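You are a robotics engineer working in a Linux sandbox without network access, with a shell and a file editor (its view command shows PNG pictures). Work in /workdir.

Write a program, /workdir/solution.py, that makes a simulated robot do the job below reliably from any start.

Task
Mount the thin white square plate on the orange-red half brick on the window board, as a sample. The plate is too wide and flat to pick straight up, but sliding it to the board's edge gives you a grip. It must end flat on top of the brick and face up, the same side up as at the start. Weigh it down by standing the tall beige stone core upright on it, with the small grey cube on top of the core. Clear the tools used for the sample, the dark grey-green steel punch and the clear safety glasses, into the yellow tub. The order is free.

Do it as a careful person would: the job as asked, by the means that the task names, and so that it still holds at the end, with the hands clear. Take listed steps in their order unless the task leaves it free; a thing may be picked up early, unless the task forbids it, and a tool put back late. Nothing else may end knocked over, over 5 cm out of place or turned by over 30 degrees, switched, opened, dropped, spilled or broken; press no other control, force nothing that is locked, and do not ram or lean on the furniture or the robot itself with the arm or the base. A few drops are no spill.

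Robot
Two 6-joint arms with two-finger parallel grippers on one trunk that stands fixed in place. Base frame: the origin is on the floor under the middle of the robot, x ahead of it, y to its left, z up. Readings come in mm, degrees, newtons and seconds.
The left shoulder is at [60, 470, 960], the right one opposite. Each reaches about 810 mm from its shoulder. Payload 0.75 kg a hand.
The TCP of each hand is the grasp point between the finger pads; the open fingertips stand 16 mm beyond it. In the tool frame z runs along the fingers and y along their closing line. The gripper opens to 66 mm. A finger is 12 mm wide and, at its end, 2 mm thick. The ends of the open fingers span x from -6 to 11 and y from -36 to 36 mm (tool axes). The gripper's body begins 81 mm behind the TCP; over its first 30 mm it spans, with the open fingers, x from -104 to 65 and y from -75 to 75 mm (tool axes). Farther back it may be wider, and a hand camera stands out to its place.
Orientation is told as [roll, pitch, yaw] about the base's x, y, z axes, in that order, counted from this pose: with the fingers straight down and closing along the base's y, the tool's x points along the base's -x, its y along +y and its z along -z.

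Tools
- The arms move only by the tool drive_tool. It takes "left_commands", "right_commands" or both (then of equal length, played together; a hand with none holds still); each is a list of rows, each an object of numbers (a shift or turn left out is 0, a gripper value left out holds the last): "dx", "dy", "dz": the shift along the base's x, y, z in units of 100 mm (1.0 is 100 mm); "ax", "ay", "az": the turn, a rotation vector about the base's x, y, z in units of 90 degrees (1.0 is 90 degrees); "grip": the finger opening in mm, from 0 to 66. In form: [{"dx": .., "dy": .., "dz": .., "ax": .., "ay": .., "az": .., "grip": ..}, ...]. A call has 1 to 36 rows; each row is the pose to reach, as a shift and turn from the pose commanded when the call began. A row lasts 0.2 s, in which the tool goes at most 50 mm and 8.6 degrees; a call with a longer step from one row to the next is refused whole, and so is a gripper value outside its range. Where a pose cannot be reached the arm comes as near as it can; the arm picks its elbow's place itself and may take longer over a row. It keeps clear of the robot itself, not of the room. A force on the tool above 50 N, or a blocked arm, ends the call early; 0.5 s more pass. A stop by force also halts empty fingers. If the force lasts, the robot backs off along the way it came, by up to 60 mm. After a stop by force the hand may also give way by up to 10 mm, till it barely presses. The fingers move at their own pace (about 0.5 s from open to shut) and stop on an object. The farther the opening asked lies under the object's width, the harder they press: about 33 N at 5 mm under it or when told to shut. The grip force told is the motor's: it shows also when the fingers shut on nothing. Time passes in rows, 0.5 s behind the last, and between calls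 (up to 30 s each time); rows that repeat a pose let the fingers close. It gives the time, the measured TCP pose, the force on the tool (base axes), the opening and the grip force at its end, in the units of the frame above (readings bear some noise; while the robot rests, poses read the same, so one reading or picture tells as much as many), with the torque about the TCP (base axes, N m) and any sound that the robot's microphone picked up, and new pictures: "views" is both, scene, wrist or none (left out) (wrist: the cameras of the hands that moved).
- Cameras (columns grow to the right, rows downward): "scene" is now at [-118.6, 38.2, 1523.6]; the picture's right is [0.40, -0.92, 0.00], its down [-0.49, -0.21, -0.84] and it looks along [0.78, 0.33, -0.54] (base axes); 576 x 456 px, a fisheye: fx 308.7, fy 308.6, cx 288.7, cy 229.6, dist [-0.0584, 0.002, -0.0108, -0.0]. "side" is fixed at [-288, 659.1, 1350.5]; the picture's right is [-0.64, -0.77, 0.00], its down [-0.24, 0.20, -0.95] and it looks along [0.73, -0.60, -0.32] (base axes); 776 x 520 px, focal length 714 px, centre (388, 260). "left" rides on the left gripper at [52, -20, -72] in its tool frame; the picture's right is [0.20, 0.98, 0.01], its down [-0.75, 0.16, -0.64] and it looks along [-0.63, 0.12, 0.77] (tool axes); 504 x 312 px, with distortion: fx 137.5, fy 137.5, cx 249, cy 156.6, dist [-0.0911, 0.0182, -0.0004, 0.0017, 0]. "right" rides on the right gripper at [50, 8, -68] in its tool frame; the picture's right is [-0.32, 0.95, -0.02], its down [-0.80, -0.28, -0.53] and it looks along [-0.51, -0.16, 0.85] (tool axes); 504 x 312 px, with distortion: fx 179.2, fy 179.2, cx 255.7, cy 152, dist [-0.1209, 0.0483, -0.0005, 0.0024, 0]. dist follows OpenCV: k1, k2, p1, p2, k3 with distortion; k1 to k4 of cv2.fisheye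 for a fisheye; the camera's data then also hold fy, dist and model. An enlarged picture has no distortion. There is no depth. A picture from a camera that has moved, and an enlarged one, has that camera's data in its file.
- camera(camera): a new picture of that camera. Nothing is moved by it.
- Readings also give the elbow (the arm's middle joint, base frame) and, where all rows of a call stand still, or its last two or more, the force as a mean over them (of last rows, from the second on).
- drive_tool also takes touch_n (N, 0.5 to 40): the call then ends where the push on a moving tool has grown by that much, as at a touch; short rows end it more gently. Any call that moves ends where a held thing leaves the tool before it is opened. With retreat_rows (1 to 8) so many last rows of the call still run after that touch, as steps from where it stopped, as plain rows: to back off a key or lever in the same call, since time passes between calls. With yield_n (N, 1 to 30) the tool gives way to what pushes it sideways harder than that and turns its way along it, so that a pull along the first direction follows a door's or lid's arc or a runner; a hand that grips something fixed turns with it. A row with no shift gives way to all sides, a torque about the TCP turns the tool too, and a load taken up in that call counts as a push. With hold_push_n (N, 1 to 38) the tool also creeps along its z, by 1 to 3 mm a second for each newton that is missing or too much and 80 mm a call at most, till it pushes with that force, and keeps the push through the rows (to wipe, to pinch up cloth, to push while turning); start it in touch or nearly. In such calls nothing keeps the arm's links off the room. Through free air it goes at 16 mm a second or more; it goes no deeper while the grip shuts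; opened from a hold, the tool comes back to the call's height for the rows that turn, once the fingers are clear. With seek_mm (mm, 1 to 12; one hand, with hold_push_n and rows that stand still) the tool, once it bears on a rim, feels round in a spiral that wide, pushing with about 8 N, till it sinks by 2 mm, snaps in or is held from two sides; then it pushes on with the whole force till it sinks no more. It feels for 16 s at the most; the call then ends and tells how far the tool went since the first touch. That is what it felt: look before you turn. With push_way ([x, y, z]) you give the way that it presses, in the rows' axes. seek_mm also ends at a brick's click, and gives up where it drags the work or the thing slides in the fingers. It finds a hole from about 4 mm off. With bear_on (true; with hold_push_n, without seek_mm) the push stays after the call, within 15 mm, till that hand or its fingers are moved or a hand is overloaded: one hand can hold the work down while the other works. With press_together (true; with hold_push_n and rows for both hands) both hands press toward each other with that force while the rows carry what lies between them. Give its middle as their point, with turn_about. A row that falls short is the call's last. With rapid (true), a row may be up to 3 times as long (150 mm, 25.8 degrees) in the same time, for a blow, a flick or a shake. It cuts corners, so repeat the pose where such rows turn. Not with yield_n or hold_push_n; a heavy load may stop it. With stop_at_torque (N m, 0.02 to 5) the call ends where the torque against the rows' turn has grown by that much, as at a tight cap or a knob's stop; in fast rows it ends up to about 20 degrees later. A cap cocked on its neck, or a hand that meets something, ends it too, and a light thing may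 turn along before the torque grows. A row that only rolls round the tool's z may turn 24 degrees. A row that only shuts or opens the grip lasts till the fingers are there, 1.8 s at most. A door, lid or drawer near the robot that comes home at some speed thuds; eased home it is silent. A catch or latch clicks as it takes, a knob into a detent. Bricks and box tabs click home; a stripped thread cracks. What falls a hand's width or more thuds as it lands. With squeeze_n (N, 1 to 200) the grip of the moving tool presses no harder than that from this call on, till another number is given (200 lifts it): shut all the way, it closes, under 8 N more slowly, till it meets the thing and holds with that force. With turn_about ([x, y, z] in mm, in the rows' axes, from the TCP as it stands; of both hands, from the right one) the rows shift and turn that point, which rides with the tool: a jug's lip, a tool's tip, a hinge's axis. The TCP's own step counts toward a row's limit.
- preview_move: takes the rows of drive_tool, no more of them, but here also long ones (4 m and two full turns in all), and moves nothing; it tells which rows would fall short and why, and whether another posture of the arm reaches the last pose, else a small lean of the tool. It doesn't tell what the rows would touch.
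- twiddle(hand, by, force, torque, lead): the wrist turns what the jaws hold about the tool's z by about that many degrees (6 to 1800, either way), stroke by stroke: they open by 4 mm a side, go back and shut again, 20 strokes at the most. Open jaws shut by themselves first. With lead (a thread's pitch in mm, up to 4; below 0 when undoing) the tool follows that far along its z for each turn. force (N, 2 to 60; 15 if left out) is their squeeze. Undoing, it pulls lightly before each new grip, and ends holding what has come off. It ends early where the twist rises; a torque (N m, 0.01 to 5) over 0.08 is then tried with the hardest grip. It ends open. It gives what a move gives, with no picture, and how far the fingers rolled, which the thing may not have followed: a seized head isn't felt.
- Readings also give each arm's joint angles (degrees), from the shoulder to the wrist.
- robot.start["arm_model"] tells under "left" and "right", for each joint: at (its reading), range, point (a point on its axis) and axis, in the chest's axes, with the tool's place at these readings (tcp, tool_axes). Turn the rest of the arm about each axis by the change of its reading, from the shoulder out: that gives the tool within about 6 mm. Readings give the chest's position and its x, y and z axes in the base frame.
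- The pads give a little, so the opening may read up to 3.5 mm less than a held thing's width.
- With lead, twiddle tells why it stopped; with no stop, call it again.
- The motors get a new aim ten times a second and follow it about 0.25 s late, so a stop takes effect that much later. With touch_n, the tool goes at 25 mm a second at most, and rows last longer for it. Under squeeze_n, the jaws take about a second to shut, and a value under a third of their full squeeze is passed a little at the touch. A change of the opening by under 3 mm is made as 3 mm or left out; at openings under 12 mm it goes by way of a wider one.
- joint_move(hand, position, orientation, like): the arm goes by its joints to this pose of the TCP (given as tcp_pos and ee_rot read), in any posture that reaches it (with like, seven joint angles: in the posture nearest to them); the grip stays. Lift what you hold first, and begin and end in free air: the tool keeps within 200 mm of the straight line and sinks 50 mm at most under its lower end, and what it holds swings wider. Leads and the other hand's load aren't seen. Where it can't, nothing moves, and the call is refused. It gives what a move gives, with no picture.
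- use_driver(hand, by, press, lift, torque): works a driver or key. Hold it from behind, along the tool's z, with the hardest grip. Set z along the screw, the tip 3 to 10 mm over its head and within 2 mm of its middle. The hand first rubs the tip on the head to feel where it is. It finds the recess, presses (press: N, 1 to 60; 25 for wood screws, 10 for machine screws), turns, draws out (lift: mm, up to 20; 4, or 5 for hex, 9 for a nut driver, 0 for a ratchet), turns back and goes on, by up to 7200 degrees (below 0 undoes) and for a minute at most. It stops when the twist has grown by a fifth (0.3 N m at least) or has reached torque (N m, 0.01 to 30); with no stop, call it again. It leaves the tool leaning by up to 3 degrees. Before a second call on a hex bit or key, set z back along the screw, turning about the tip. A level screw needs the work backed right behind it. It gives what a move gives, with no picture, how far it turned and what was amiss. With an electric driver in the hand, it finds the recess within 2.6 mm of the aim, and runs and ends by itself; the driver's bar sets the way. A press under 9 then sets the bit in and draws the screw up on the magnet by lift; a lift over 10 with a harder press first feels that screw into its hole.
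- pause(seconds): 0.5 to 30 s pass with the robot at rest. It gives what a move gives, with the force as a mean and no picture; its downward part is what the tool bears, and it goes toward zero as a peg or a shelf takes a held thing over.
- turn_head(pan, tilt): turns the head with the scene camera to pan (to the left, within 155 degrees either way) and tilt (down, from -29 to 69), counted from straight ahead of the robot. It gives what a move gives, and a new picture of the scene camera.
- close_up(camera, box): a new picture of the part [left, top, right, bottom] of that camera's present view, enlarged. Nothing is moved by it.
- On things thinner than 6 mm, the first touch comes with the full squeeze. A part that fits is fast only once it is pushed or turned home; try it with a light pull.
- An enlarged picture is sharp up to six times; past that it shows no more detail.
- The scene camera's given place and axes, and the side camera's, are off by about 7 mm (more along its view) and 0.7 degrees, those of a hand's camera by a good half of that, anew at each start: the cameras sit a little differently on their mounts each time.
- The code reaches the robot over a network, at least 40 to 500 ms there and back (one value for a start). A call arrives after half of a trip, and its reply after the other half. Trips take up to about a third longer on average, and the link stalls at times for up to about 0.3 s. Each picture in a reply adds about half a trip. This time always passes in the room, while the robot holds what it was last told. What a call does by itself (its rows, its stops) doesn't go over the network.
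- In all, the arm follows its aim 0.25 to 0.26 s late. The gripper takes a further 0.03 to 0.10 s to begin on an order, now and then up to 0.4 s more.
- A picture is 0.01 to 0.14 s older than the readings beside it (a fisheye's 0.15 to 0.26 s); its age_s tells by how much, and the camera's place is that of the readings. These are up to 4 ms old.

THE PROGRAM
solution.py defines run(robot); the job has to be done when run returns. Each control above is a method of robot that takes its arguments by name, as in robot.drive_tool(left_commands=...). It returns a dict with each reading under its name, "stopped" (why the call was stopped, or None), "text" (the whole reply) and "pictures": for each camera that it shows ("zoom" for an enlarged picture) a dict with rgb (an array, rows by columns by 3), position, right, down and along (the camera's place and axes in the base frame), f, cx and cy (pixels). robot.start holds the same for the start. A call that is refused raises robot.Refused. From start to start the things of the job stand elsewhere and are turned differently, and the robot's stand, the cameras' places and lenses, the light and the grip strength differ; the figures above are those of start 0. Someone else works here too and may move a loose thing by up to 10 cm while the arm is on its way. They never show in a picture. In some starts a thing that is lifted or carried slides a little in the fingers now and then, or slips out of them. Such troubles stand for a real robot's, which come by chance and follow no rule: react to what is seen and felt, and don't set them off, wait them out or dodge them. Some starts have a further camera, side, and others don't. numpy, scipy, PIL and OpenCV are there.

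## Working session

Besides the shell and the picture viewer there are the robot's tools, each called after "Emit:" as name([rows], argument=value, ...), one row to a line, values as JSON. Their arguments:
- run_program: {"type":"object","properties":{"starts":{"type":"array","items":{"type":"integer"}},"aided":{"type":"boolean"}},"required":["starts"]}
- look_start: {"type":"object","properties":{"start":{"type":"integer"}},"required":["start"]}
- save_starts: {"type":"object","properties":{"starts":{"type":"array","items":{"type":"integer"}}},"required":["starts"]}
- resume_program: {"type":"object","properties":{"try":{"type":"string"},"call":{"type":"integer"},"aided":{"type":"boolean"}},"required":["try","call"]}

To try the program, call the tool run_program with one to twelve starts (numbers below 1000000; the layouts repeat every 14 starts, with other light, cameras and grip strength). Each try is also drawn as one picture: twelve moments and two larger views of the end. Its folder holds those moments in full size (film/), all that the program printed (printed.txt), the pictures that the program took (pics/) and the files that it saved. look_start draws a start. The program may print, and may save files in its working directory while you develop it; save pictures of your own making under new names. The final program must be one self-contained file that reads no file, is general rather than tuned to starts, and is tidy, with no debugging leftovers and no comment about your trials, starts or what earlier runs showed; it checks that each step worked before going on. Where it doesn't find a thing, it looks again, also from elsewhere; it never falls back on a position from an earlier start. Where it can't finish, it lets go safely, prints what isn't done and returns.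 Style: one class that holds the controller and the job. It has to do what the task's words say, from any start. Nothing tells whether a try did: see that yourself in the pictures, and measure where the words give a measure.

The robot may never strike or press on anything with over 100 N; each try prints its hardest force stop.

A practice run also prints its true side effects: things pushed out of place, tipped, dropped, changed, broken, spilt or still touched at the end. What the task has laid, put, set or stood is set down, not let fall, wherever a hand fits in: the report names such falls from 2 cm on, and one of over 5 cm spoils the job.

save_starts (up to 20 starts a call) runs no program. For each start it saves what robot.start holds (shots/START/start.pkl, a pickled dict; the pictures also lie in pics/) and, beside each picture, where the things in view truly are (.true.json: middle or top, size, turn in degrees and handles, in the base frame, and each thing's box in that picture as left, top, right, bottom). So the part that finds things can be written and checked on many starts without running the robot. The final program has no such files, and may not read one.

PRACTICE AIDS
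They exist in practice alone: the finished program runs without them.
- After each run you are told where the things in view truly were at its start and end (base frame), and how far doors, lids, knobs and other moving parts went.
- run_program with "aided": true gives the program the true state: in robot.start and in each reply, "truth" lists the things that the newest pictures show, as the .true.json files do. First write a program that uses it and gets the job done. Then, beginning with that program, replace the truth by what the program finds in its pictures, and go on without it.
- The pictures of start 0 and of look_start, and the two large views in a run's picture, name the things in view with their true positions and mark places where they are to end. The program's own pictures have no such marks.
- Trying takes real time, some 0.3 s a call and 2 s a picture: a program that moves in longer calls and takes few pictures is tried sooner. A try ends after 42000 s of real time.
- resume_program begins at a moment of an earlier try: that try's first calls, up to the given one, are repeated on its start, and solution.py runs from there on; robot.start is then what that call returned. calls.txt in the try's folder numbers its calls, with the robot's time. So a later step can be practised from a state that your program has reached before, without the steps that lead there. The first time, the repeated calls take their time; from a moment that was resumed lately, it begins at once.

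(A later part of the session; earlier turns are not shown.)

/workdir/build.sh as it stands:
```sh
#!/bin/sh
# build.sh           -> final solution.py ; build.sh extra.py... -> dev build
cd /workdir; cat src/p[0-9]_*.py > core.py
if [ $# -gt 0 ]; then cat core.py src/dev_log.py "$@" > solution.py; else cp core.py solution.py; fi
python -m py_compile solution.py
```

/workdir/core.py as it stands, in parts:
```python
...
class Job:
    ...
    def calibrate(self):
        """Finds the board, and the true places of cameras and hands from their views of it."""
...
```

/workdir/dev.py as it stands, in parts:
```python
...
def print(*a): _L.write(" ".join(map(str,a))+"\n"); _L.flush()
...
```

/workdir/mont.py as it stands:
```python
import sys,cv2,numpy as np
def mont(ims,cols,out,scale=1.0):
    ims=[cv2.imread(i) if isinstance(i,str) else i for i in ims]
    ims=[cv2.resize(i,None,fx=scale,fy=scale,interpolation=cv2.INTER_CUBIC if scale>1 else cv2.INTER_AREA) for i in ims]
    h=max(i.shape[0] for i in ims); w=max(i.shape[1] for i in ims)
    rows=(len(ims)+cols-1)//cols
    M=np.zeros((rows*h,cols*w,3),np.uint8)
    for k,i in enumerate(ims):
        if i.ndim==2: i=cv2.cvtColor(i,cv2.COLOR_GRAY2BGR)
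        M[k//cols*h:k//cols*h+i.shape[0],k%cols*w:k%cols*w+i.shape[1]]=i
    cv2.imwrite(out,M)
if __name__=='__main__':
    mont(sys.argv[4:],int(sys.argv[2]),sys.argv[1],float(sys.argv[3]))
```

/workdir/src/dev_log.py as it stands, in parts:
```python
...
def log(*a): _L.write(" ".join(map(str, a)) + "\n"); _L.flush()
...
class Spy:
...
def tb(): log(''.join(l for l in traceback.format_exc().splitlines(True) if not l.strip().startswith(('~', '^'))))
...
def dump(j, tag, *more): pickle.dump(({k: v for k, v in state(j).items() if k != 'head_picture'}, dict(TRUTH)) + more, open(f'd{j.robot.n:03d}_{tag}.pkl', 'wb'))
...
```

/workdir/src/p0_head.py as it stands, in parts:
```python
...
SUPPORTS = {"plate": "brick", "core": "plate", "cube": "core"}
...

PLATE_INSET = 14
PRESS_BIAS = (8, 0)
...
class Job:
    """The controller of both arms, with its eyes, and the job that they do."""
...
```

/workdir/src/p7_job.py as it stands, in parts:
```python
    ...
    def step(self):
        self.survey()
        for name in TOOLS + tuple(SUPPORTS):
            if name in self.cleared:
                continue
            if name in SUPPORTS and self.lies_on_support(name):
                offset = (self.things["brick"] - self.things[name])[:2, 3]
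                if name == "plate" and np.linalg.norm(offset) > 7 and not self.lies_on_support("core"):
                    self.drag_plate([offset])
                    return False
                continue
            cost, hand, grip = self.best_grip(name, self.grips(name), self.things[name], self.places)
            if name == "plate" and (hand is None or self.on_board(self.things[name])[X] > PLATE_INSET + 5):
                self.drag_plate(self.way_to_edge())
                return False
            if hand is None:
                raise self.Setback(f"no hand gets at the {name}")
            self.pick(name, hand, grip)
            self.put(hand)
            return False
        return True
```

```bash
cd /workdir && cat src/dev_log.py e6.py off.py; ls runs runs/011_start16 runs/011_start14; cat runs/011_start16/log.txt; echo ------; cat runs/011_start14/log.txt
```

```text
# ======== dev only
import pickle, time, traceback
np.set_printoptions(precision=1, suppress=True, linewidth=170)
_L = open("log.txt", "w")
def log(*a): _L.write(" ".join(map(str, a)) + "\n"); _L.flush()
TRUTH = {}
class Spy:
    def __init__(s, robot): s.r = robot; s.start = robot.start; s.Refused = robot.Refused; s.n = 0; s.note(robot.start)
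    def note(s, r):
        for t in r.get('truth') or []: TRUTH[t['name'].split()[-1]] = t
    def __getattr__(s, k):
        f = getattr(s.r, k)
        def g(**kw):
            r = f(**kw); s.n += 1; s.note(r)
            if r.get('stopped'): log('  #', s.n, k, 'STOPPED', r['stopped'])
            extra = [l for l in r['text'].split('\n') if l and not l.startswith(('left_', 'right_', 't:', 'chest', 'head pan')) and 'joints allow' not in l]
            if k in ('drive_tool',) and extra: log('  #', s.n, ' | '.join(extra)[:300])
            return r
        return g
_follow = Job.follow
def follow(self, hand, path, pace, free=True):
    q0 = self.joints(hand)
    _follow(self, hand, path, pace, free)
    q = self.joints(hand); T = self.tool_pose(hand, path[-1]); d, r = self.difference(T, self.tool(hand))
    log(f"   {self.robot.n} t{self.reading['t']:.0f} {hand[0]}{'' if free else '*'} to", (np.linalg.inv(self.board) @ T)[:3, 3], 'err', d, 'rot %.1f' % np.linalg.norm(r), 'q', q.round().astype(int), 'F', np.round(self.reading[hand + '_contact_force']).astype(int), 'w', self.opening(hand))
Job.follow = follow
STATE = ('mounts', 'mount_errors', 'joint_errors', 'base_errors', 'hands', 'cleared', 'aims', 'lags', 'rising', 'board', 'board_colours', 'things', 'held')
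def state(j):
    d = {k: getattr(j, k) for k in STATE}; d['head_picture'] = j.head_picture; d['reading'] = {k: v for k, v in j.reading.items() if k != 'pictures'}; return d
def slim(v): return {k: x for k, x in v.items() if k != 'edges'}
def tb(): log(''.join(l for l in traceback.format_exc().splitlines(True) if not l.strip().startswith(('~', '^'))))
NPIC = [0]
def draw(j, v, things, col=(0, 255, 0), out=None):
    if out is None: out = v['rgb'][:, :, ::-1].copy(); out[~v['seen']] = out[~v['seen']] * 0.7
    for n, p in things.items():
        for u in j.project(v, j.outline(n, p, v)[0]): cv2.circle(out, (int(u[0] * 8), int(u[1] * 8)), 5, col, -1, cv2.LINE_AA, 3)
    return out
def snap(j, tag, views, things):
    ims = [draw(j, v, things) for v in views]; h = max(i.shape[0] for i in ims)
    cv2.imwrite(f'd{j.robot.n:03d}_{tag}.jpg', np.hstack([np.pad(i, ((0, h - i.shape[0]), (0, 0), (0, 0))) for i in ims]))
def dump(j, tag, *more): pickle.dump(({k: v for k, v in state(j).items() if k != 'head_picture'}, dict(TRUTH)) + more, open(f'd{j.robot.n:03d}_{tag}.pkl', 'wb'))
def where(j, n, p):
    t = TRUTH.get(n); s = f"{n[:3]}{j.on_board(p).round().astype(int)}"
    return s + (f"e{(p[:3, 3] - t['centre']).round().astype(int)}" if t else '')
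def wrap(name, before=None, after=None):
    f = getattr(Job, name)
    def g(self, *a, **k):
        if before: before(self, *a, **k)
        try: r = f(self, *a, **k)
        except Job.Setback as e:
            if not hasattr(e, 'seen'): e.seen = 1; log('!! SETBACK in', name, e)
            raise
        if after: after(self, r, *a, **k)
        return r
    setattr(Job, name, g)
LAST = {}
wrap('scene_view', after=lambda j, r, *a: LAST.update(scene=r))
wrap('find', after=lambda j, r, n, *a: LAST.update({n: r[0]}))
wrap('survey', after=lambda j, r: (log(f"SURVEY {j.robot.n} cpu{time.process_time():.0f}", *[where(j, n, p) + '%.2f' % LAST[n] for n, p in j.things.items()]), snap(j, 'survey', [LAST['scene']], j.things), dump(j, 'survey', [slim(LAST['scene'])])))
def scs(j, n, p, views): return ' '.join('%s:%.2f/%.0f%%' % (e[0]['camera'], j.refine(n, p, [e], j.board)[0], 100 * j.share_seen(n, p, e)) for e in j.evidence_near(n, p, views, j.things))
wrap('relocate', before=lambda j, n, views: (dump(j, 're_' + n, [slim(v) for v in views]), snap(j, 're_' + n, views, {n: j.things[n]}), log(' relocate', where(j, n, j.things[n]), scs(j, n, j.things[n], views))), after=lambda j, r, n, views: log('    ->', where(j, n, j.things[n])))
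def _b(j, h, views): LAST['ih'] = j.held[h][1]; dump(j, 'held', [slim(v) for v in views])
def _a(j, r, h, views):
    n, ih = j.held[h]; p = j.tool(h) @ ih; log(' refit', where(j, n, p), 'moved', *j.difference(LAST['ih'], ih), scs(j, n, p, views), 'tilt', TRUTH.get(n, {}).get('tilt')); snap(j, 'held', views, {n: p})
wrap('refit_load', _b, _a)
def desc(j, p): return 'b%.0f l%.0f' % (j.heading(p[:3, 2]), np.degrees(np.arccos(np.clip(-p[2, 2], -1, 1))))
wrap('pick', before=lambda j, n, h, g: log('PICK', n, h, desc(j, g)))
wrap('put', before=lambda j, h, *a: log('PUT', j.held[h][0]))
wrap('drag_plate', before=lambda j, way, *a: log('DRAG', np.ravel(way)))
wrap('set_fingers', after=lambda j, r, h, o, **k: log(f"   {j.robot.n} fingers {o} -> {j.opening(h)} force {j.reading[h + '_grip_force']}"))
wrap('calibrate', after=lambda j, r: (log('CAL', j.robot.n, j.board[:3, 3], j.hands, j.joint_errors), pickle.dump(state(j), open('state.pkl', 'wb'))))
def run(robot):
    j = Job(Spy(robot))
    try:
        j.calibrate()
        for _ in range(12):
            try:
                if j.step(): log('DONE'); break
            except Job.Setback as e:
                tb()
                if j.held: break
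    except Exception: tb()
import pickle,time,glob,sys
from core import *
from mont import mont
np.set_printoptions(precision=1,suppress=True,linewidth=170)
_M={}
def job(st):
    j=Job.__new__(Job); j.base_errors={h:np.eye(4) for h in SIDES}; j.hands=list(SIDES); j.cleared={}; j.__dict__.update(st)
    if not _M: _M.update({n:j.edge_model(n) for n in SIZES})
    j.edge_models=_M; return j
def load(d):
    st,scene,views,T,lag=pickle.load(open(d,'rb')); j=job(st); j.board_colours={}
    for camera in ('scene','left','right'):
        plans = [j.board_plan(view) for view in views + [scene] if view["camera"] == camera]
        j.board_colours[camera] = np.median(np.vstack([j.log_image(plan, 1)[seen] for plan, seen in plans]), 0)
    return j,scene,views,{n:j.shift(*T[n]['centre'])@j.turn(Z,T[n]['yaw']) for n in SIZES}
CALS=sorted(glob.glob('runs/*/cal.pkl'))
def draw(j,v,things,col=(0,255,0),out=None):
    if out is None: out=v['rgb'][:,:,::-1].copy(); out[~v['seen']]//=2
    for n,p in things.items():
        for u in j.project(v,j.outline(n,p,v)[0]): cv2.circle(out,(int(u[0]*8),int(u[1]*8)),5,col,-1,cv2.LINE_AA,3)
    return out
runs:
002_start0
003_start0
003_start3
003_start9
004_start0
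005_start1
005_start2
005_start3
005_start5
005_start7
005_start8
007_start0
007_start3
008_start14
008_start15
008_start16
008_start18
008_start19
008_start20
008_start21
008_start5
009_start20
009_start21
009_start25
010_start20
010_start22
010_start26
011_start14
011_start16

runs/011_start14:
calls.txt
d057_survey.jpg
d057_survey.pkl
d061_re_punch.jpg
d061_re_punch.pkl
film
film.png
log.txt
pics
printed.txt
solution.py
state.pkl

runs/011_start16:
calls.txt
d056_survey.jpg
d056_survey.pkl
d060_re_punch.jpg
d060_re_punch.pkl
d074_held.jpg
d074_held.pkl
d074_re_tub.jpg
d074_re_tub.pkl
d077_held.jpg
d077_held.pkl
d077_re_tub.jpg
d077_re_tub.pkl
d093_survey.jpg
d093_survey.pkl
d097_re_glasses.jpg
d097_re_glasses.pkl
film
film.png
log.txt
pics
printed.txt
solution.py
state.pkl
   1 t2 l* to [160. 179. 285.] err [-2.5  1.8  6.7] rot 1.2 q [ 71  -8  80   0 107  71] F [  6 -13  11] w 65.9
   3 t7 l to [160. 470. 285.] err [-0.1  1.3 -0.3] rot 0.8 q [  0 -44 108   0 117  69] F [ 6 -1  8] w 65.9
   4 t9 r* to [ 160.  -100.9  285. ] err [-1.2 -3.5 11.3] rot 1.8 q [ 75   7  61   0 111  75] F [ 5 18 12] w 65.9
   6 t14 r to [ 160. -470.  285.] err [-0.4 -0.6 -0.2] rot 0.4 q [  0 -44 108   0 117  70] F [4 2 6] w 65.9
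   11 t20 l to [  2.6 532.5 223.5] err [ 0.1 -0.9  2.3] rot 0.7 q [20 -2 98 45 80 34] F [-7  6 -2] w 65.9
   13 t23 l to [ 34.  544.2 279.4] err [ 2.  -1.9 -1. ] rot 0.4 q [ 29  13  58  18 108  73] F [-15   9 -13] w 65.9
   15 t26 l to [ -4.9 284.8 277.4] err [ 2.8 -1.4 -3.5] rot 0.5 q [ 57  33  31  14  90 103] F [-11  20 -12] w 65.9
   17 t30 l to [ 21.1 465.5 223. ] err [-0.7 -4.5 -0.6] rot 0.8 q [ 54  -9 107 -24  39 163] F [  8 -12   5] w 65.9
   20 t41 l to [ 82.5 492.2 238.7] err [-3.7  3.8 -2.3] rot 1.0 q [ 49   7  80 -25  71 -81] F [-10  11  -9] w 65.9
   22 t44 l to [128.8 743.7 276.5] err [-2.1 -0.6 -0.2] rot 0.3 q [ 17  21  47 -21 112 -98] F [-21   7 -15] w 65.9
   24 t51 l to [-16.8 255.1 235.6] err [  1.2  -0.4 -10.1] rot 1.4 q [  81   31   57  -55   73 -161] F [-1  5  2] w 65.9
   26 t54 l to [-55.4 402.7 204.3] err [ 1.  -1.   4.3] rot 0.6 q [  74  -10  119  -69   35 -153] F [  2 -13   1] w 65.9
   29 t69 l to [-216.9  769.9  285. ] err [-0.3  0.8  4.2] rot 0.7 q [  0 -45 107   0 117  69] F [ 4 -2 -6] w 65.9
   31 t73 r to [-105.   -33.3  305. ] err [1.1 1.6 0.6] rot 0.7 q [ 45 -35 100   0 105  86] F [-3 -6 -9] w 65.9
   32 t76 r to [-123.7  206.7  270.6] err [ 0.7 -1.2  1.7] rot 0.1 q [ 68 -12  94   4  68 105] F [ -2 -11  -6] w 65.9
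   33 t78 r to [-14.2 217.9 240.6] err [-0.6  1.2 -0.3] rot 0.3 q [51 -2 89 13 65 86] F [ -9 -10  -6] w 65.9
   35 t80 r to [ -1.9 443.5 228.2] err [-1.7  0.7 -2. ] rot 0.3 q [ 62  26  68  19  27 106] F [ -8 -16  -4] w 65.9
   37 t83 r to [ 43.7 377.9 221.2] err [ 2.1 -0.2  2.6] rot 0.5 q [ 58  37  34   2  78 122] F [-15 -23 -12] w 65.9
   39 t87 r to [-90.8 249.6 207.6] err [ 2.2 -0.2  0.5] rot 0.3 q [ 76 -11 116 -44  31 157] F [ 3 12  3] w 65.9
   41 t91 r to [ 12.8 194.5 232.5] err [ 1.8  1.1 -0.9] rot 0.2 q [ 62   3  84 -23  76  71] F [-5 -9 -6] w 65.9
   42 t95 r to [ 24.  138.7 221.4] err [-2.6 -1.4  1.6] rot 0.2 q [ 48  15  65  -3 110  -8] F [-10 -11  -8] w 65.9
   44 t97 r to [ -2.2 261.7 235.8] err [-0.4  0.6 -1.8] rot 0.4 q [ 67  34  36 -27 113 -32] F [ -9 -24 -12] w 65.9
   46 t104 r to [ 24.6 307.7 242.1] err [-0.5 -0.3 -6.4] rot 1.2 q [  76   34   51  -61   94 -145] F [0 2 3] w 65.9
   48 t107 r to [-45.  237.5 222.4] err [-0.9  3.3  5.5] rot 0.7 q [  78   -8  113  -65   44 -155] F [ 2 14  2] w 65.9
   50 t109 r to [-46.3 240.7 257.9] err [0.7 0.6 6.6] rot 1.1 q [  78   -9  108  -60   47 -161] F [ 1  1 -8] w 65.9
   52 t120 r to [-105.   -33.3  305. ] err [-0.4  0.9  1.1] rot 0.3 q [ 45 -35 100   0 105   0] F [ 1  3 -7] w 65.9
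   53 t125 r to [-121.2 -165.2  285. ] err [ 0.4  0.4 -1.9] rot 0.4 q [  0 -45 108   0 116  71] F [6 2 6] w 65.9
CAL 54 [ 303.2 -330.   858.1] ['left', 'right'] {'left': array([ 1. , -0. , -0.3, -2.8, -1.7,  1.3]), 'right': array([ 0.2,  0.1, -0.3, -2. , -0.6,  2. ])}
SURVEY 56 cpu31 tub[163 652  65]e[ 7 -3  1]0.67 bri[ 51 218  31]e[ 5 -1  1]0.64 pla[162 318   4]e[ 3 -2  1]0.56 cor[157 208  72]e[ 2 -1  2]0.54 pun[ 85 486  10]e[ 2 -2  2]0.38 gla[ 39 551  19]e[ 5 -2  1]0.61 cub[218 427  20]e[ 3 -3  1]0.52
PICK punch left b67 l30
   57 fingers 42 -> 42.2 force 0.0
   58 t162 l to [ 70.3 440.6  72.1] err [ 0.1 -3.8  1.3] rot 0.7 q [ 56  45  50 -25 101 121] F [-15  21  -3] w 42.2
 relocate pun[ 85 486  10]e[ 2 -2  2] scene:0.29/65% left:0.29/100%
    -> pun[ 85 490  10]e[2 2 2]
   61 t166 l to [ 72.7 451.5  59.1] err [-0.4 -0.7  3.3] rot 0.6 q [ 55  42  56 -25  97 122] F [ 16 -22   0] w 42.2
   62 t166 l to [ 72.7 451.5  59.1] err [-0.4  1.6  1.9] rot 0.5 q [ 55  42  57 -26  97 122] F [ 2 -5  6] w 42.2
   63 t168 l to [ 72.7 451.5  59.1] err [ 0.2  1.3 -0.6] rot 0.2 q [ 55  43  56 -25  97 122] F [-14  18  -2] w 42.2
   64 t168 l to [ 72.7 451.5  59.1] err [ 0.5  0.6 -0.9] rot 0.3 q [ 55  43  56 -25  97 122] F [-13  19  -2] w 42.2
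   65 t170 l to [ 77.8 467.2  30.5] err [-2.4 -0.9  0.2] rot 0.9 q [ 53  43  62 -25  91 123] F [ 15 -20  -1] w 42.2
   66 t171 l to [ 77.8 467.2  30.5] err [-0.3  0.5 -0.8] rot 0.1 q [ 53  42  63 -25  90 123] F [ 12 -17  -3] w 42.2
   67 t172 l* to [ 79.7 472.9  20.1] err [-0.2 -0.2 -1. ] rot 0.3 q [ 53  42  65 -26  88 124] F [ 1 -4  5] w 42.2
   68 fingers 0 -> 23.3 force 32.9
   69 t176 l to [ 79.7 472.9  60.1] err [ 0.   1.  -1.8] rot 0.3 q [ 53  40  61 -26  94 121] F [  6  -7 -10] w 23.3
PUT punch
   70 t179 l to [ 29.8 469.5 188.4] err [0.4 0.3 0. ] rot 0.3 q [ 57  31  52 -26 112 117] F [  3  -2 -11] w 23.3
   71 t182 l to [121.6 562.4 221.8] err [-0.6  0.3  0.1] rot 0.3 q [ 33  22  56  -5  96 126] F [ 6 -4 -7] w 23.3
   72 t185 l to [163.6 650.9 245.2] err [ 1.1  0.3 -2. ] rot 0.2 q [ 11  13  70  21  78 130] F [21 -4  5] w 23.3
 refit pun[164 653 224]e[ 8 -3  0] moved [0.2 0.  0.6] [ 0.  -0.3 -0. ] scene:0.31/88% left:0.24/43% tilt 58
 relocate tub[163 652  65]e[ 33 -20   1] left:0.16/36% scene:0.15/71%
    -> tub[138 668  65]e[10 -3  1]
   75 t188 l to [138.9 666.4 245.7] err [ 0.9  0.4 -0.8] rot 0.4 q [  9   7  77  22  77 127] F [19 -4  2] w 23.3
 refit pun[139 669 228]e[ 7 -2  2] moved [ 0.8  0.  -2.7] [ 0.   1.5 -0. ] scene:0.28/87% left:0.25/43% tilt 59
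 relocate tub[138 668  65]e[10 -3  1] left:0.23/34% scene:0.48/72%
    -> tub[135 666  65]e[ 7 -4  1]
   78 t194 l to [136.5 664.5 117.9] err [-0.5  1.  -2.4] rot 0.6 q [ 10  10  98  24  56 119] F [1 1 4] w 23.3
   79 t194 l to [136.5 664.5 117.9] err [-1.6 -1.2 -0.7] rot 0.1 q [ 10  10  98  24  56 119] F [10 -1 -7] w 23.3
   80 t196 l to [136.5 664.5 117.9] err [-0.1 -1.7  0.5] rot 0.5 q [ 10  10  98  24  56 118] F [-16   2  -6] w 23.3
   81 t197 l to [136.5 664.5 117.9] err [ 0.4 -0.6  0.5] rot 0.2 q [ 10  10  98  24  56 119] F [-10   1  -3] w 23.3
   82 t198 l* to [136.5 664.5 104.9] err [0.7 0.1 1.3] rot 0.3 q [ 10  11  99  25  55 118] F [3 0 3] w 23.3
   83 t199 l* to [136.5 664.5 102.4] err [0.8 0.7 1.9] rot 0.3 q [ 10  11  99  25  54 117] F [1 0 3] w 23.3
   84 t200 l* to [136.5 664.5  99.9] err [ 0.5 -0.6  2.5] rot 0.1 q [ 10  11 100  25  54 117] F [1 2 3] w 23.3
   85 t201 l* to [136.5 664.5  97.4] err [ 0.1 -0.6  2.9] rot 0.3 q [ 10  11 100  25  54 117] F [2 2 4] w 23.3
   86 t202 l* to [136.5 664.5  94.9] err [ 0.9 -1.7  4.4] rot 0.4 q [ 10  11 100  26  53 117] F [1 0 6] w 23.3
   87 fingers 42 -> 42.2 force 0.1
   88 t207 l to [136.5 664.5 242.9] err [2.5 2.2 2. ] rot 0.9 q [ 10   7  77  20  77 129] F [-15   3 -10] w 42.2
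   89 t210 l to [-82.8 740.7 325.2] err [ 1.5 -0.5  1.6] rot 0.8 q [  4 -26  92  11 104  99] F [11 -2  8] w 42.2
   90 t212 l to [-211.6  784.7  291.9] err [-0.9  0.   1.2] rot 0.4 q [ -3 -45 108   0 117  68] F [6 2 6] w 42.2
SURVEY 93 cpu41 tub[135 667  65]e[ 6 -4  1]0.61 bri[ 52 217  31]e[ 5 -1  1]0.64 pla[162 318   4]e[ 3 -2  1]0.56 cor[157 208  72]e[ 2 -1  2]0.54 gla[ 39 552  19]e[ 5 -2  1]0.62 cub[221 428  20]e[ 6 -2  1]0.49
PICK glasses left b69 l35
   94 fingers 54 -> 54.4 force 0.0
   95 t223 l to [ 27.1 511.6  73.6] err [-2.   3.2  1.7] rot 1.1 q [ 55  29  80 -28  93 128] F [-9 13  0] w 54.4
 relocate gla[ 39 552  19]e[ 5 -2  1] scene:0.42/56% left:0.49/100%
    -> gla[ 40 554  19]e[7 1 1]
   98 t227 l to [ 30.6 522.5  61.3] err [1.1 0.3 2. ] rot 0.6 q [ 54  28  83 -29  89 129] F [ 10 -15  -1] w 54.4
   99 t228 l to [ 30.6 522.5  61.3] err [ 0.6  0.9 -1.5] rot 0.2 q [ 54  28  84 -29  88 129] F [-4  4  2] w 54.4
   100 t229 l to [ 30.6 522.5  61.3] err [-0.5  1.7 -1.9] rot 0.4 q [ 54  28  84 -29  89 129] F [-8 13 -2] w 54.4
   101 t230 l to [ 30.6 522.5  61.3] err [-1.5 -0.8 -0.5] rot 0.2 q [ 54  28  83 -29  89 129] F [-9 14 -2] w 54.4
   102 t231 l to [ 35.9 540.7  34.2] err [ 0.4 -2.1  0.7] rot 0.2 q [ 52  29  88 -29  84 130] F [ 1 -2  4] w 54.4
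   103 t232 l to [ 35.9 540.7  34.2] err [-0.8  1.2 -1.5] rot 0.4 q [ 52  29  89 -30  83 130] F [ 11 -15  -4] w 54.4
   104 t233 l to [ 35.9 540.7  34.2] err [1.  0.5 1.3] rot 0.6 q [ 52  29  88 -30  83 130] F [ 1  0 -7] w 54.4
   105 t234 l to [ 35.9 540.7  34.2] err [ 1.1 -0.5  1.7] rot 0.7 q [ 52  29  88 -30  83 130] F [-8 10  0] w 54.4
   106 t236 l* to [ 37.9 547.3  24.4] err [-2.5 -0.1 -0.7] rot 0.6 q [ 52  29  90 -30  82 130] F [ 0 -2  6] w 54.4
   107 fingers 0 -> 36.3 force 13.1
   108 t240 l to [ 37.9 547.3  64.4] err [ 0.2 -0.3 -0. ] rot 0.3 q [ 52  26  87 -30  87 127] F [ 0 -1 -8] w 36.3
PUT glasses
!! SETBACK in put the glasses can't be set down as it is held
Traceback (most recent call last):
  File "solution.py", line 1318, in run
    if j.step(): log('DONE'); break
  File "solution.py", line 1236, in step
    self.put(hand)
  File "solution.py", line 1289, in g
    try: r = f(self, *a, **k)
  File "solution.py", line 1182, in put
    raise self.Setback(f"the {name} can't be set down as it is held")
<run_path>.Job.Setback: the glasses can't be set down as it is held

------
   1 t2 l* to [160.  197.3 285. ] err [-1.8  0.6  8.1] rot 1.3 q [ 70 -11  83   0 107  70] F [  5 -12  11] w 66.0
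   3 t7 l to [160. 470. 285.] err [-0.4 -0.1 -0. ] rot 0.7 q [  1 -44 108   0 117  70] F [ 5 -2  6] w 66.0
   4 t9 r* to [ 160.  -470.3  285. ] err [1.1 2.2 2.4] rot 0.7 q [  1 -44 107   0 117   1] F [8 0 9] w 66.0
   6 t14 r to [ 160. -470.  285.] err [ 1.6 -0.4 -0.3] rot 0.4 q [ -1 -44 108   0 116  70] F [3 3 6] w 66.0
   11 t20 l to [-63.8 675.3 241.6] err [ 0.4 -0.6  0.3] rot 0.4 q [ 39 -20 104  -9 114  14] F [-8  7 -8] w 66.0
   13 t26 l to [-79.  611.5 230.6] err [4.  1.1 0.7] rot 1.4 q [ 29 -59 140  25  50  83] F [ 7 -1  9] w 66.0
   15 t28 l to [  1.8 417.4 230.8] err [-1.6 -0.5  1.2] rot 0.7 q [ 55 -15 114  -6  30 137] F [-5 10 -5] w 66.0
   17 t31 l to [156.1 506.4 237.2] err [ 2.3 -0.7 -0.8] rot 0.4 q [ 34  11  70  -9  82 147] F [-16   9 -12] w 66.0
   19 t35 l to [ 34.7 199.6 217.8] err [-2.  -0.5  1.3] rot 0.5 q [ 66  37  39 -21  67 158] F [-6 18 -4] w 66.0
   21 t40 l to [111.7 450.1 273.6] err [ 3.3 -1.4 -9.9] rot 1.2 q [ 46  20  51 -16  99  45] F [ 16 -17  10] w 66.0
   22 t45 l to [126.6 674.9 211.1] err [-0.2 -0.1 -0.3] rot 0.2 q [ 17  10  76 -10 108 -70] F [18 -6  5] w 66.0
   24 t49 l to [121.6 559.1 281.9] err [0.4 0.7 0.2] rot 0.2 q [  42   18   56  -35  115 -113] F [-14  15 -14] w 66.0
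   25 t52 l to [139.7 394.7 225.9] err [-0.5  0.2  0.8] rot 0.3 q [  59   38   43  -56  101 -149] F [-9 15 -4] w 66.0
   27 t56 l to [-28.3 327.8 206.4] err [-1.4 -1.   0.5] rot 0.5 q [  72   -1  109  -62   30 -161] F [  4 -17   0] w 66.0
   30 t72 l to [-116.6  779.2  285. ] err [-0.9 -0.4 -1.9] rot 0.2 q [  0 -45 109   0 116  70] F [ 4 -2 -5] w 66.0
   32 t75 r to [-134.8   16.2  358.5] err [ 1.3 -0.4  0.3] rot 1.0 q [ 46 -27  86   0  99 105] F [ -5  -8 -13] w 66.0
   33 t78 r to [-10.1 309.7 243.7] err [-0.   1.5  1.8] rot 0.7 q [ 58  12  76  13  51 104] F [ -8 -13  -5] w 66.0
   35 t81 r to [-27.3 477.3 224.8] err [-1.2 -0.4 -0.6] rot 0.1 q [ 70  37  45   3  44 119] F [-10 -28  -8] w 66.0
   37 t84 r to [-64.4 240.7 233.5] err [-4.4  3.3 -2.8] rot 0.9 q [ 69  -8 106 -27  35 146] F [ 4 16  5] w 66.0
   39 t87 r to [-33.2 179.8 213.5] err [-2.3  2.3 -0. ] rot 0.8 q [ 47 -15 122  50  22  65] F [10 11  3] w 66.0
   42 t96 r to [-72.3 202.3 200.1] err [1.5 0.  0.5] rot 0.3 q [ 76  24  65 -38 109 -13] F [ -6 -22  -8] w 66.0
   44 t100 r to [ -8.9 237.2 215.5] err [-1.1 -0.5  0.2] rot 0.2 q [ 50  36  34  20 113  24] F [-21 -24 -16] w 66.0
   46 t105 r to [ 26.1 230.  229.6] err [-2.  -2.3  5.5] rot 0.7 q [ 61  21  57 -20  88 -67] F [14 24 12] w 66.0
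   47 t112 r to [  2.4 259.5 242.3] err [-0.2  0.2 -0.3] rot 0.3 q [  72    6   93  -60   49 -154] F [ 6 20  3] w 66.0
   49 t114 r to [ 54.9 326.7 247.2] err [-0.5  1.5  0.3] rot 0.6 q [  74   42   35  -59   84 -159] F [ -9 -33 -11] w 66.0
   52 t124 r to [-182.9  -29.   305. ] err [ 0.9 -0.6  1.2] rot 0.2 q [ 45 -35 100   0 105   0] F [6 7 9] w 66.0
   53 t129 r to [-227.6 -154.2  285. ] err [-0.3  0.5 -0.6] rot 0.2 q [  0 -45 108   0 117  70] F [7 2 8] w 66.0
CAL 54 [ 365.5 -286.   861.8] ['left', 'right'] {'left': array([-0. ,  0.5, -0.5,  0.5, -0.4, -2.8]), 'right': array([-0.6,  0.7, -0.2,  1.6,  0.2,  0.5])}
SURVEY 57 cpu28 tub[162 692  65]e[ 2 -2  1]0.60 bri[ 50 232  31]e[ 2 -1  1]0.59 pla[191 328   4]e[-1 -3  1]0.71 cor[218 207  72]e[-1 -1  1]0.60 pun[ 98 494  10]e[ 2 -3  1]0.48 gla[ 31 438  19]e[ 2 -1  1]0.56 cub[181 555  20]e[ 0 -3  1]0.41
PICK punch left b97 l25
   58 fingers 42 -> 42.0 force 0.0
   59 t163 l to [ 98.8 452.7  74.5] err [-1.3  0.7  1.8] rot 0.3 q [ 46  37  62 -15 101 143] F [-15  16  -2] w 42.0
 relocate pun[ 98 494  10]e[ 2 -3  1] scene:0.47/96% left:0.28/94%
    -> pun[ 98 495  10]e[ 2 -3  1]
   62 t166 l to [ 98.7 459.3  61. ] err [0.5 0.4 4. ] rot 0.4 q [ 46  36  66 -14  98 144] F [ 17 -18   1] w 42.0
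   63 t167 l to [ 98.7 459.3  61. ] err [0.  1.6 0. ] rot 0.3 q [ 46  36  67 -15  97 144] F [ 2 -3  6] w 42.0
   64 t168 l to [ 98.7 459.3  61. ] err [-0.8  0.6 -3.6] rot 0.5 q [ 46  37  66 -15  98 144] F [-16  16  -3] w 42.0
   65 t169 l to [ 98.7 459.3  61. ] err [ 0.3 -1.   2.3] rot 0.2 q [ 46  36  65 -15  99 144] F [-2  1 -8] w 42.0
   66 t171 l to [ 98.5 473.2  31. ] err [ 0.6 -0.6  4.4] rot 0.4 q [ 45  35  73 -15  92 144] F [ 16 -17  -1] w 42.0
   67 t172 l to [ 98.5 473.2  31. ] err [0.5 0.1 1.2] rot 0.2 q [ 45  36  73 -15  92 144] F [ 4 -3  6] w 42.0
   68 t173 l to [ 98.5 473.2  31. ] err [-0.4  1.2 -2.9] rot 0.3 q [ 45  36  73 -15  91 144] F [-10   8   0] w 42.0
   69 t174 l to [ 98.5 473.2  31. ] err [-0.2  1.5  0.1] rot 0.3 q [ 45  36  73 -15  92 145] F [ 6 -6 -6] w 42.0
   70 t175 l* to [ 98.4 478.3  20.2] err [ 0.3 -1.8  2. ] rot 0.2 q [ 45  36  75 -15  90 145] F [-3  2  2] w 42.0
   71 fingers 0 -> 23.4 force 32.9
   72 t178 l to [ 98.4 478.3  60.2] err [-0.6 -0.3 -5. ] rot 0.4 q [ 45  34  72 -15  95 143] F [ -1   1 -12] w 23.4
PUT punch
!! SETBACK in put the left arm has no clear way
Traceback (most recent call last):
  File "solution.py", line 1318, in run
    if j.step(): log('DONE'); break
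  File "solution.py", line 1236, in step
    self.put(hand)
  File "solution.py", line 1289, in g
    try: r = f(self, *a, **k)
  File "solution.py", line 1185, in put
    self.travel(hand, above @ pose)
  File "solution.py", line 533, in travel
    for leg in self.route(hand, self.joints_for(hand, pose)):
  File "solution.py", line 438, in route
    raise self.Setback(f"the {hand} arm has no clear way")
<run_path>.Job.Setback: the left arm has no clear way
```

View /workdir/runs/011_start16/film.png

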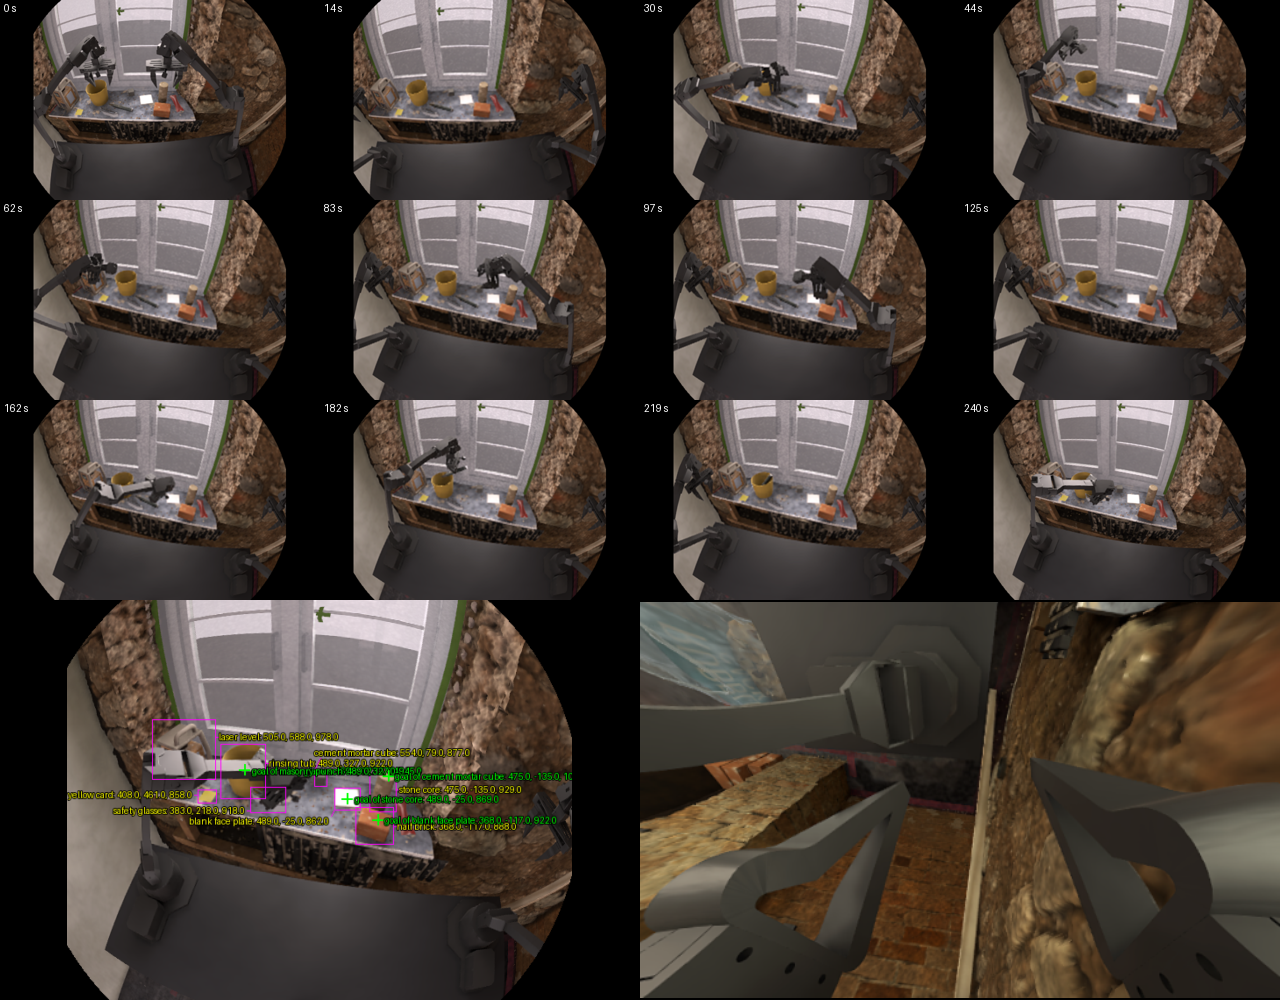

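View /workdir/runs/011_start16/d077_held.jpg

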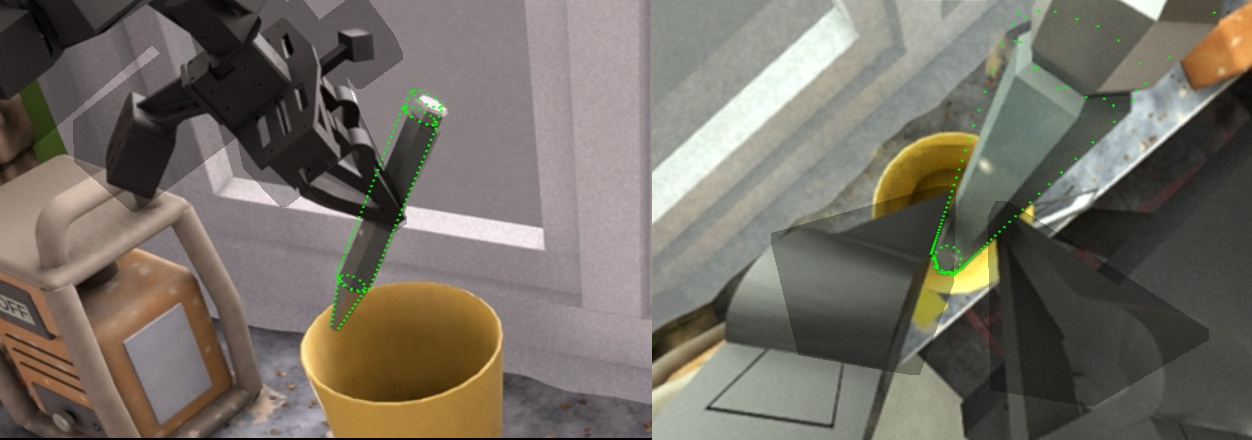

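```bash
cd /workdir && cat t14.py && sed -i 's/for name in TOOLS + tuple(SUPPORTS):/for name in ORDER:/' src/p7_job.py && sed -i 's/^PLATE_INSET = 14/ORDER = TOOLS + tuple(SUPPORTS)\nPLATE_INSET = 14/' src/p0_head.py && cat > e7.py <<'EOF'
ORDER = tuple(SUPPORTS)
def run(robot):
    j = Job(Spy(robot))
    try:
        j.calibrate()
        for _ in range(9):
            try:
                if j.step(): log('DONE'); break
            except Job.Setback as e:
                if j.held: tb(); dump(j, 'fail'); break
    except Exception: tb()
EOF
./build.sh e7.py; python - <<'EOF'
import json,glob
for n in range(14):
    fs=glob.glob(f'/workdir/shots/{n}/pics/*scene*.true.json')
    print(n,fs[:1])
    break
print(open(fs[0]).read()[:900])
EOF
ls shots
```

```text
from off import *
def desc(j,h,p): return '%s b%4.0f l%3.0f lee%3.0f'%(h[0],j.heading(p[:3,2]),np.degrees(np.arccos(-p[2,2])),j.leeway(h,j.joints_for(h,p)))
for c in CALS[1:7]+CALS[8:]:
    j,v,views,T=load(c); j.things={n:j.shift(0,0,j.board[2,3]+SIZES[n][2]/2-T[n][2,3])@T[n] for n in T}; print(c[9:-8])
    for n in ('punch','glasses','plate','core','cube'):
        t0=time.time()
        if n=='plate':
            p=j.things[n].copy(); p[:3,3]=(j.board@j.shift(14,400,4.5))[:3,3]; j.things[n]=p
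        cost,h,g=j.best_grip(n,j.grips(n),j.things[n],j.places)
        if h is None:
            print('  ',n,'NONE'); j.things.pop(n)
        else:
            c1=j.clearance(h,j.joints_for(h,g[None]),GRIPS[n][0],('board',n))[0]
            ih=j.in_hand(n,g,j.things.pop(n)); c2,r=j.best_place(h,n,j.places(n,ih))
            print('  ',n.ljust(8),'%5.1f'%cost,desc(j,h,g),'cl%3.0f'%c1,'->',desc(j,h,r),'cl%3.0f'%j.clearance(h,j.joints_for(h,r[None]),GRIPS[n][0],('board',SUPPORTS.get(n)))[0],(r@ih-j.things[SUPPORTS.get(n,'tub')])[:3,3].round(),'%.0f'%np.degrees(np.arcsin((r@ih)[2,0])),'%.1fs'%(time.time()-t0))
            if n in TOOLS: j.cleared[n]=r@ih
        if n in SUPPORTS: j.things[n]=j.top_of(SUPPORTS[n])@j.shift(z=SIZES[n][2]/2)
0 ['/workdir/shots/0/pics/000_scene.true.json']
{"time_s": 0.0, "things": [{"name": "safety glasses", "centre": [344.0, 154.0, 880.0], "size": [132.0, 37.0, 38.0], "yaw": 96.0, "tilt": 0, "foot_top_z": [861.0, 899.0], "box": [286, 331, 339, 359]}, {"name": "rinsing tub", "centre": [445.0, 423.0, 926.0], "size": [150.0, 146.0, 130.0], "yaw": 28.0, "tilt": 0, "foot_top_z": [861.0, 991.0], "box": [208, 248, 261, 311]}, {"name": "masonry punch", "centre": [404.0, 220.0, 871.0], "size": [182.0, 24.0, 21.0], "yaw": -83.0, "tilt": 0, "foot_top_z": [861.0, 882.0], "box": [264, 315, 330, 334]}, {"name": "blank face plate", "centre": [518.0, 65.0, 865.0], "size": [86.0, 86.0, 9.0], "yaw": -113.0, "tilt": 0, "foot_top_z": [861.0, 870.0], "box": [339, 297, 379, 328]}, {"name": "half brick", "centre": [387.0, -49.0, 892.0], "size": [70.0, 100.0, 62.0], "yaw": 11.0, "tilt": 0, "foot_top_z": [861.0, 923.0], "box": [368, 329, 416, 371]}, {"name": "st
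0
1
10
1003
101
11
12
123456
13
14
15
16
17
18
19
2
20011
3
314159
4
5
5006
6
654321
7
8
9
999990
```

Emit:
run_program(starts=[16,14,19], aided=true)

```text
start 16: the program ran to its end; ended at 316 s after 106 calls; force stops 0; side effects: none; picture: runs/012_start16/film.png
truly, at the start (base frame, mm): safety glasses middle [384.0, 218.0, 876.0], turned -112.0 degrees; rinsing tub middle [515.0, 309.0, 922.0], turned -99.0 degrees; masonry punch middle [428.0, 149.0, 867.0], turned -112.0 degrees; blank face plate middle [489.0, -25.0, 862.0], turned -85.0 degrees; half brick middle [368.0, -117.0, 888.0], turned 167.0 degrees; stone core middle [475.0, -135.0, 929.0], turned -166.0 degrees; cement mortar cube middle [554.0, 79.0, 877.0], turned 101.0 degrees; scrap of red barrier tape middle [446.0, -229.0, 863.0], its own corners [[366.0, -217.0, 857.0], [375.0, -268.0, 861.0], [525.0, -242.0, 859.0], [518.0, -193.0, 857.0]], 81% lying open; yellow card middle [408.0, 461.0, 858.0], its own corners [[385.0, 490.0, 857.0], [381.0, 436.0, 857.0], [431.0, 432.0, 857.0], [435.0, 486.0, 857.0]], 100% lying open
truly, at the end (base frame, mm): safety glasses middle [384.0, 218.0, 876.0], turned -112.0 degrees; rinsing tub middle [515.0, 309.0, 922.0], turned -99.0 degrees; masonry punch middle [428.0, 149.0, 867.0], turned -112.0 degrees; blank face plate middle [351.0, 7.0, 862.0], turned -63.0 degrees; half brick middle [368.0, -117.0, 888.0], turned 167.0 degrees; stone core middle [475.0, -135.0, 929.0], turned -166.0 degrees; cement mortar cube middle [554.0, 79.0, 877.0], turned 101.0 degrees; yellow card middle [408.0, 461.0, 858.0], its own corners [[385.0, 490.0, 857.0], [381.0, 436.0, 857.0], [431.0, 432.0, 857.0], [435.0, 486.0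, 857.0]], 100% lying open; laser level middle [505.0, 588.0, 978.0], turned -109.0 degrees
truly, parts that move: laser level head turns from 0 (shut) to 360 (open) degrees: 0 at the start, 0 to 0 on the way, 0 at the end; laser level power button slides from 0 (shut) to 3 (open) mm: -0 at the start, -0 to -0 on the way, -0 at the end; front window left casement turns from 0 (shut) to 75 (open) degrees: 0 at the start, 0 to 0 on the way, 0 at the end

start 14: the program ran to its end; ended at 232 s after 81 calls; force stops 0; side effects: none; picture: runs/012_start14/film.png
truly, at the start (base frame, mm): safety glasses middle [344.0, 154.0, 880.0], turned 96.0 degrees; rinsing tub middle [445.0, 423.0, 926.0], turned 28.0 degrees; masonry punch middle [404.0, 220.0, 871.0], turned -83.0 degrees; blank face plate middle [518.0, 65.0, 865.0], turned -113.0 degrees; half brick middle [387.0, -49.0, 892.0], turned 11.0 degrees; stone core middle [559.0, -54.0, 933.0], turned 47.0 degrees; cement mortar cube middle [481.0, 289.0, 881.0], turned 73.0 degrees; yellow card middle [314.0, 513.0, 862.0], its own corners [[286.0, 537.0, 861.0], [293.0, 483.0, 861.0], [342.0, 489.0, 861.0], [336.0, 543.0, 861.0]], 100% lying open
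truly, at the end (base frame, mm): safety glasses middle [344.0, 154.0, 880.0], turned 96.0 degrees; rinsing tub middle [445.0, 423.0, 926.0], turned 28.0 degrees; masonry punch middle [404.0, 220.0, 871.0], turned -83.0 degrees; blank face plate middle [518.0, 65.0, 865.0], turned -113.0 degrees; half brick middle [387.0, -49.0, 892.0], turned 11.0 degrees; stone core middle [559.0, -54.0, 933.0], turned 47.0 degrees; cement mortar cube middle [481.0, 289.0, 881.0], turned 73.0 degrees; yellow card middle [314.0, 513.0, 862.0], its own corners [[286.0, 537.0, 861.0], [293.0, 483.0, 861.0], [342.0, 489.0, 861.0], [336.0, 543.0, 861.0]], 100% lying open; laser level power button middle [317.0, 666.0, 903.0], slid to -0.0 (shut 0.0, open 3.0); laser level middle [384.0, 657.0, 981.0], turned -97.0 degrees; offcut of red cord middle [323.0, 763.0, 866.0]
truly, parts that move: laser level head turns from 0 (shut) to 360 (open) degrees: 0 at the start, 0 to 0 on the way, 0 at the end; laser level power button slides from 0 (shut) to 3 (open) mm: -0 at the start, -0 to -0 on the way, -0 at the end; front window right casement turns from 0 (shut) to 75 (open) degrees: 0 at the start, 0 to 0 on the way, 0 at the end; front window left casement turns from 0 (shut) to 75 (open) degrees: 0 at the start, 0 to 0 on the way, 0 at the end

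start 19: the program ran to its end; ended at 573 s after 186 calls; force stops 0; side effects: none; picture: runs/012_start19/film.png
truly, at the start (base frame, mm): safety glasses middle [285.0, 139.0, 889.0], turned -90.0 degrees; rinsing tub middle [403.0, 314.0, 936.0], turned -96.0 degrees; masonry punch middle [349.0, 145.0, 881.0], turned -91.0 degrees; blank face plate middle [411.0, -14.0, 875.0], turned -158.0 degrees; half brick middle [327.0, -129.0, 901.0], turned -177.0 degrees; stone core middle [416.0, -133.0, 943.0], turned -8.0 degrees; cement mortar cube middle [430.0, 83.0, 890.0], turned -95.0 degrees; yellow card middle [272.0, 441.0, 871.0], its own corners [[246.0, 468.0, 871.0], [248.0, 413.0, 871.0], [298.0, 415.0, 871.0], [296.0, 470.0, 871.0]], 100% lying open; front window right casement middle [591.0, -7.0, 1452.0], turned to 0.0 degrees (shut 0.0, open 75.0); laser level head middle [356.0, 579.0, 1025.0], turned to 0.0 degrees (shut 0.0, open 360.0)
truly, at the end (base frame, mm): safety glasses middle [285.0, 139.0, 889.0], turned -90.0 degrees; rinsing tub middle [403.0, 314.0, 936.0], turned -96.0 degrees; masonry punch middle [349.0, 145.0, 881.0], turned -91.0 degrees; blank face plate middle [213.0, 36.0, 51.0], turned 147.0 degrees; half brick middle [327.0, -129.0, 901.0], turned -177.0 degrees; stone core middle [416.0, -133.0, 943.0], turned -8.0 degrees; cement mortar cube middle [430.0, 83.0, 890.0], turned -95.0 degrees; laser level power button middle [285.0, 594.0, 912.0], slid to -0.0 (shut 0.0, open 3.0); laser level middle [351.0, 580.0, 991.0], turned -101.0 degrees; yellow card middle [272.0, 441.0, 871.0], its own corners [[246.0, 468.0, 871.0], [248.0, 413.0, 871.0], [298.0, 415.0, 871.0], [296.0, 470.0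, 871.0]], 100% lying open; offcut of red cord middle [324.0, 697.0, 875.0]; scrap of red barrier tape middle [399.0, -238.0, 876.0], its own corners [[318.0, -236.0, 871.0], [333.0, -285.0, 875.0], [479.0, -241.0, 873.0], [465.0, -193.0, 871.0]], 81% lying open
truly, parts that move: front window right casement turns from 0 (shut) to 75 (open) degrees: 0 at the start, 0 to 0 on the way, 0 at the end; laser level head turns from 0 (shut) to 360 (open) degrees: 0 at the start, 0 to 0 on the way, 0 at the end; laser level power button slides from 0 (shut) to 3 (open) mm: -0 at the start, -0 to -0 on the way, -0 at the end; front window left casement turns from 0 (shut) to 75 (open) degrees: 0 at the start, 0 to 0 on the way, 0 at the end
```

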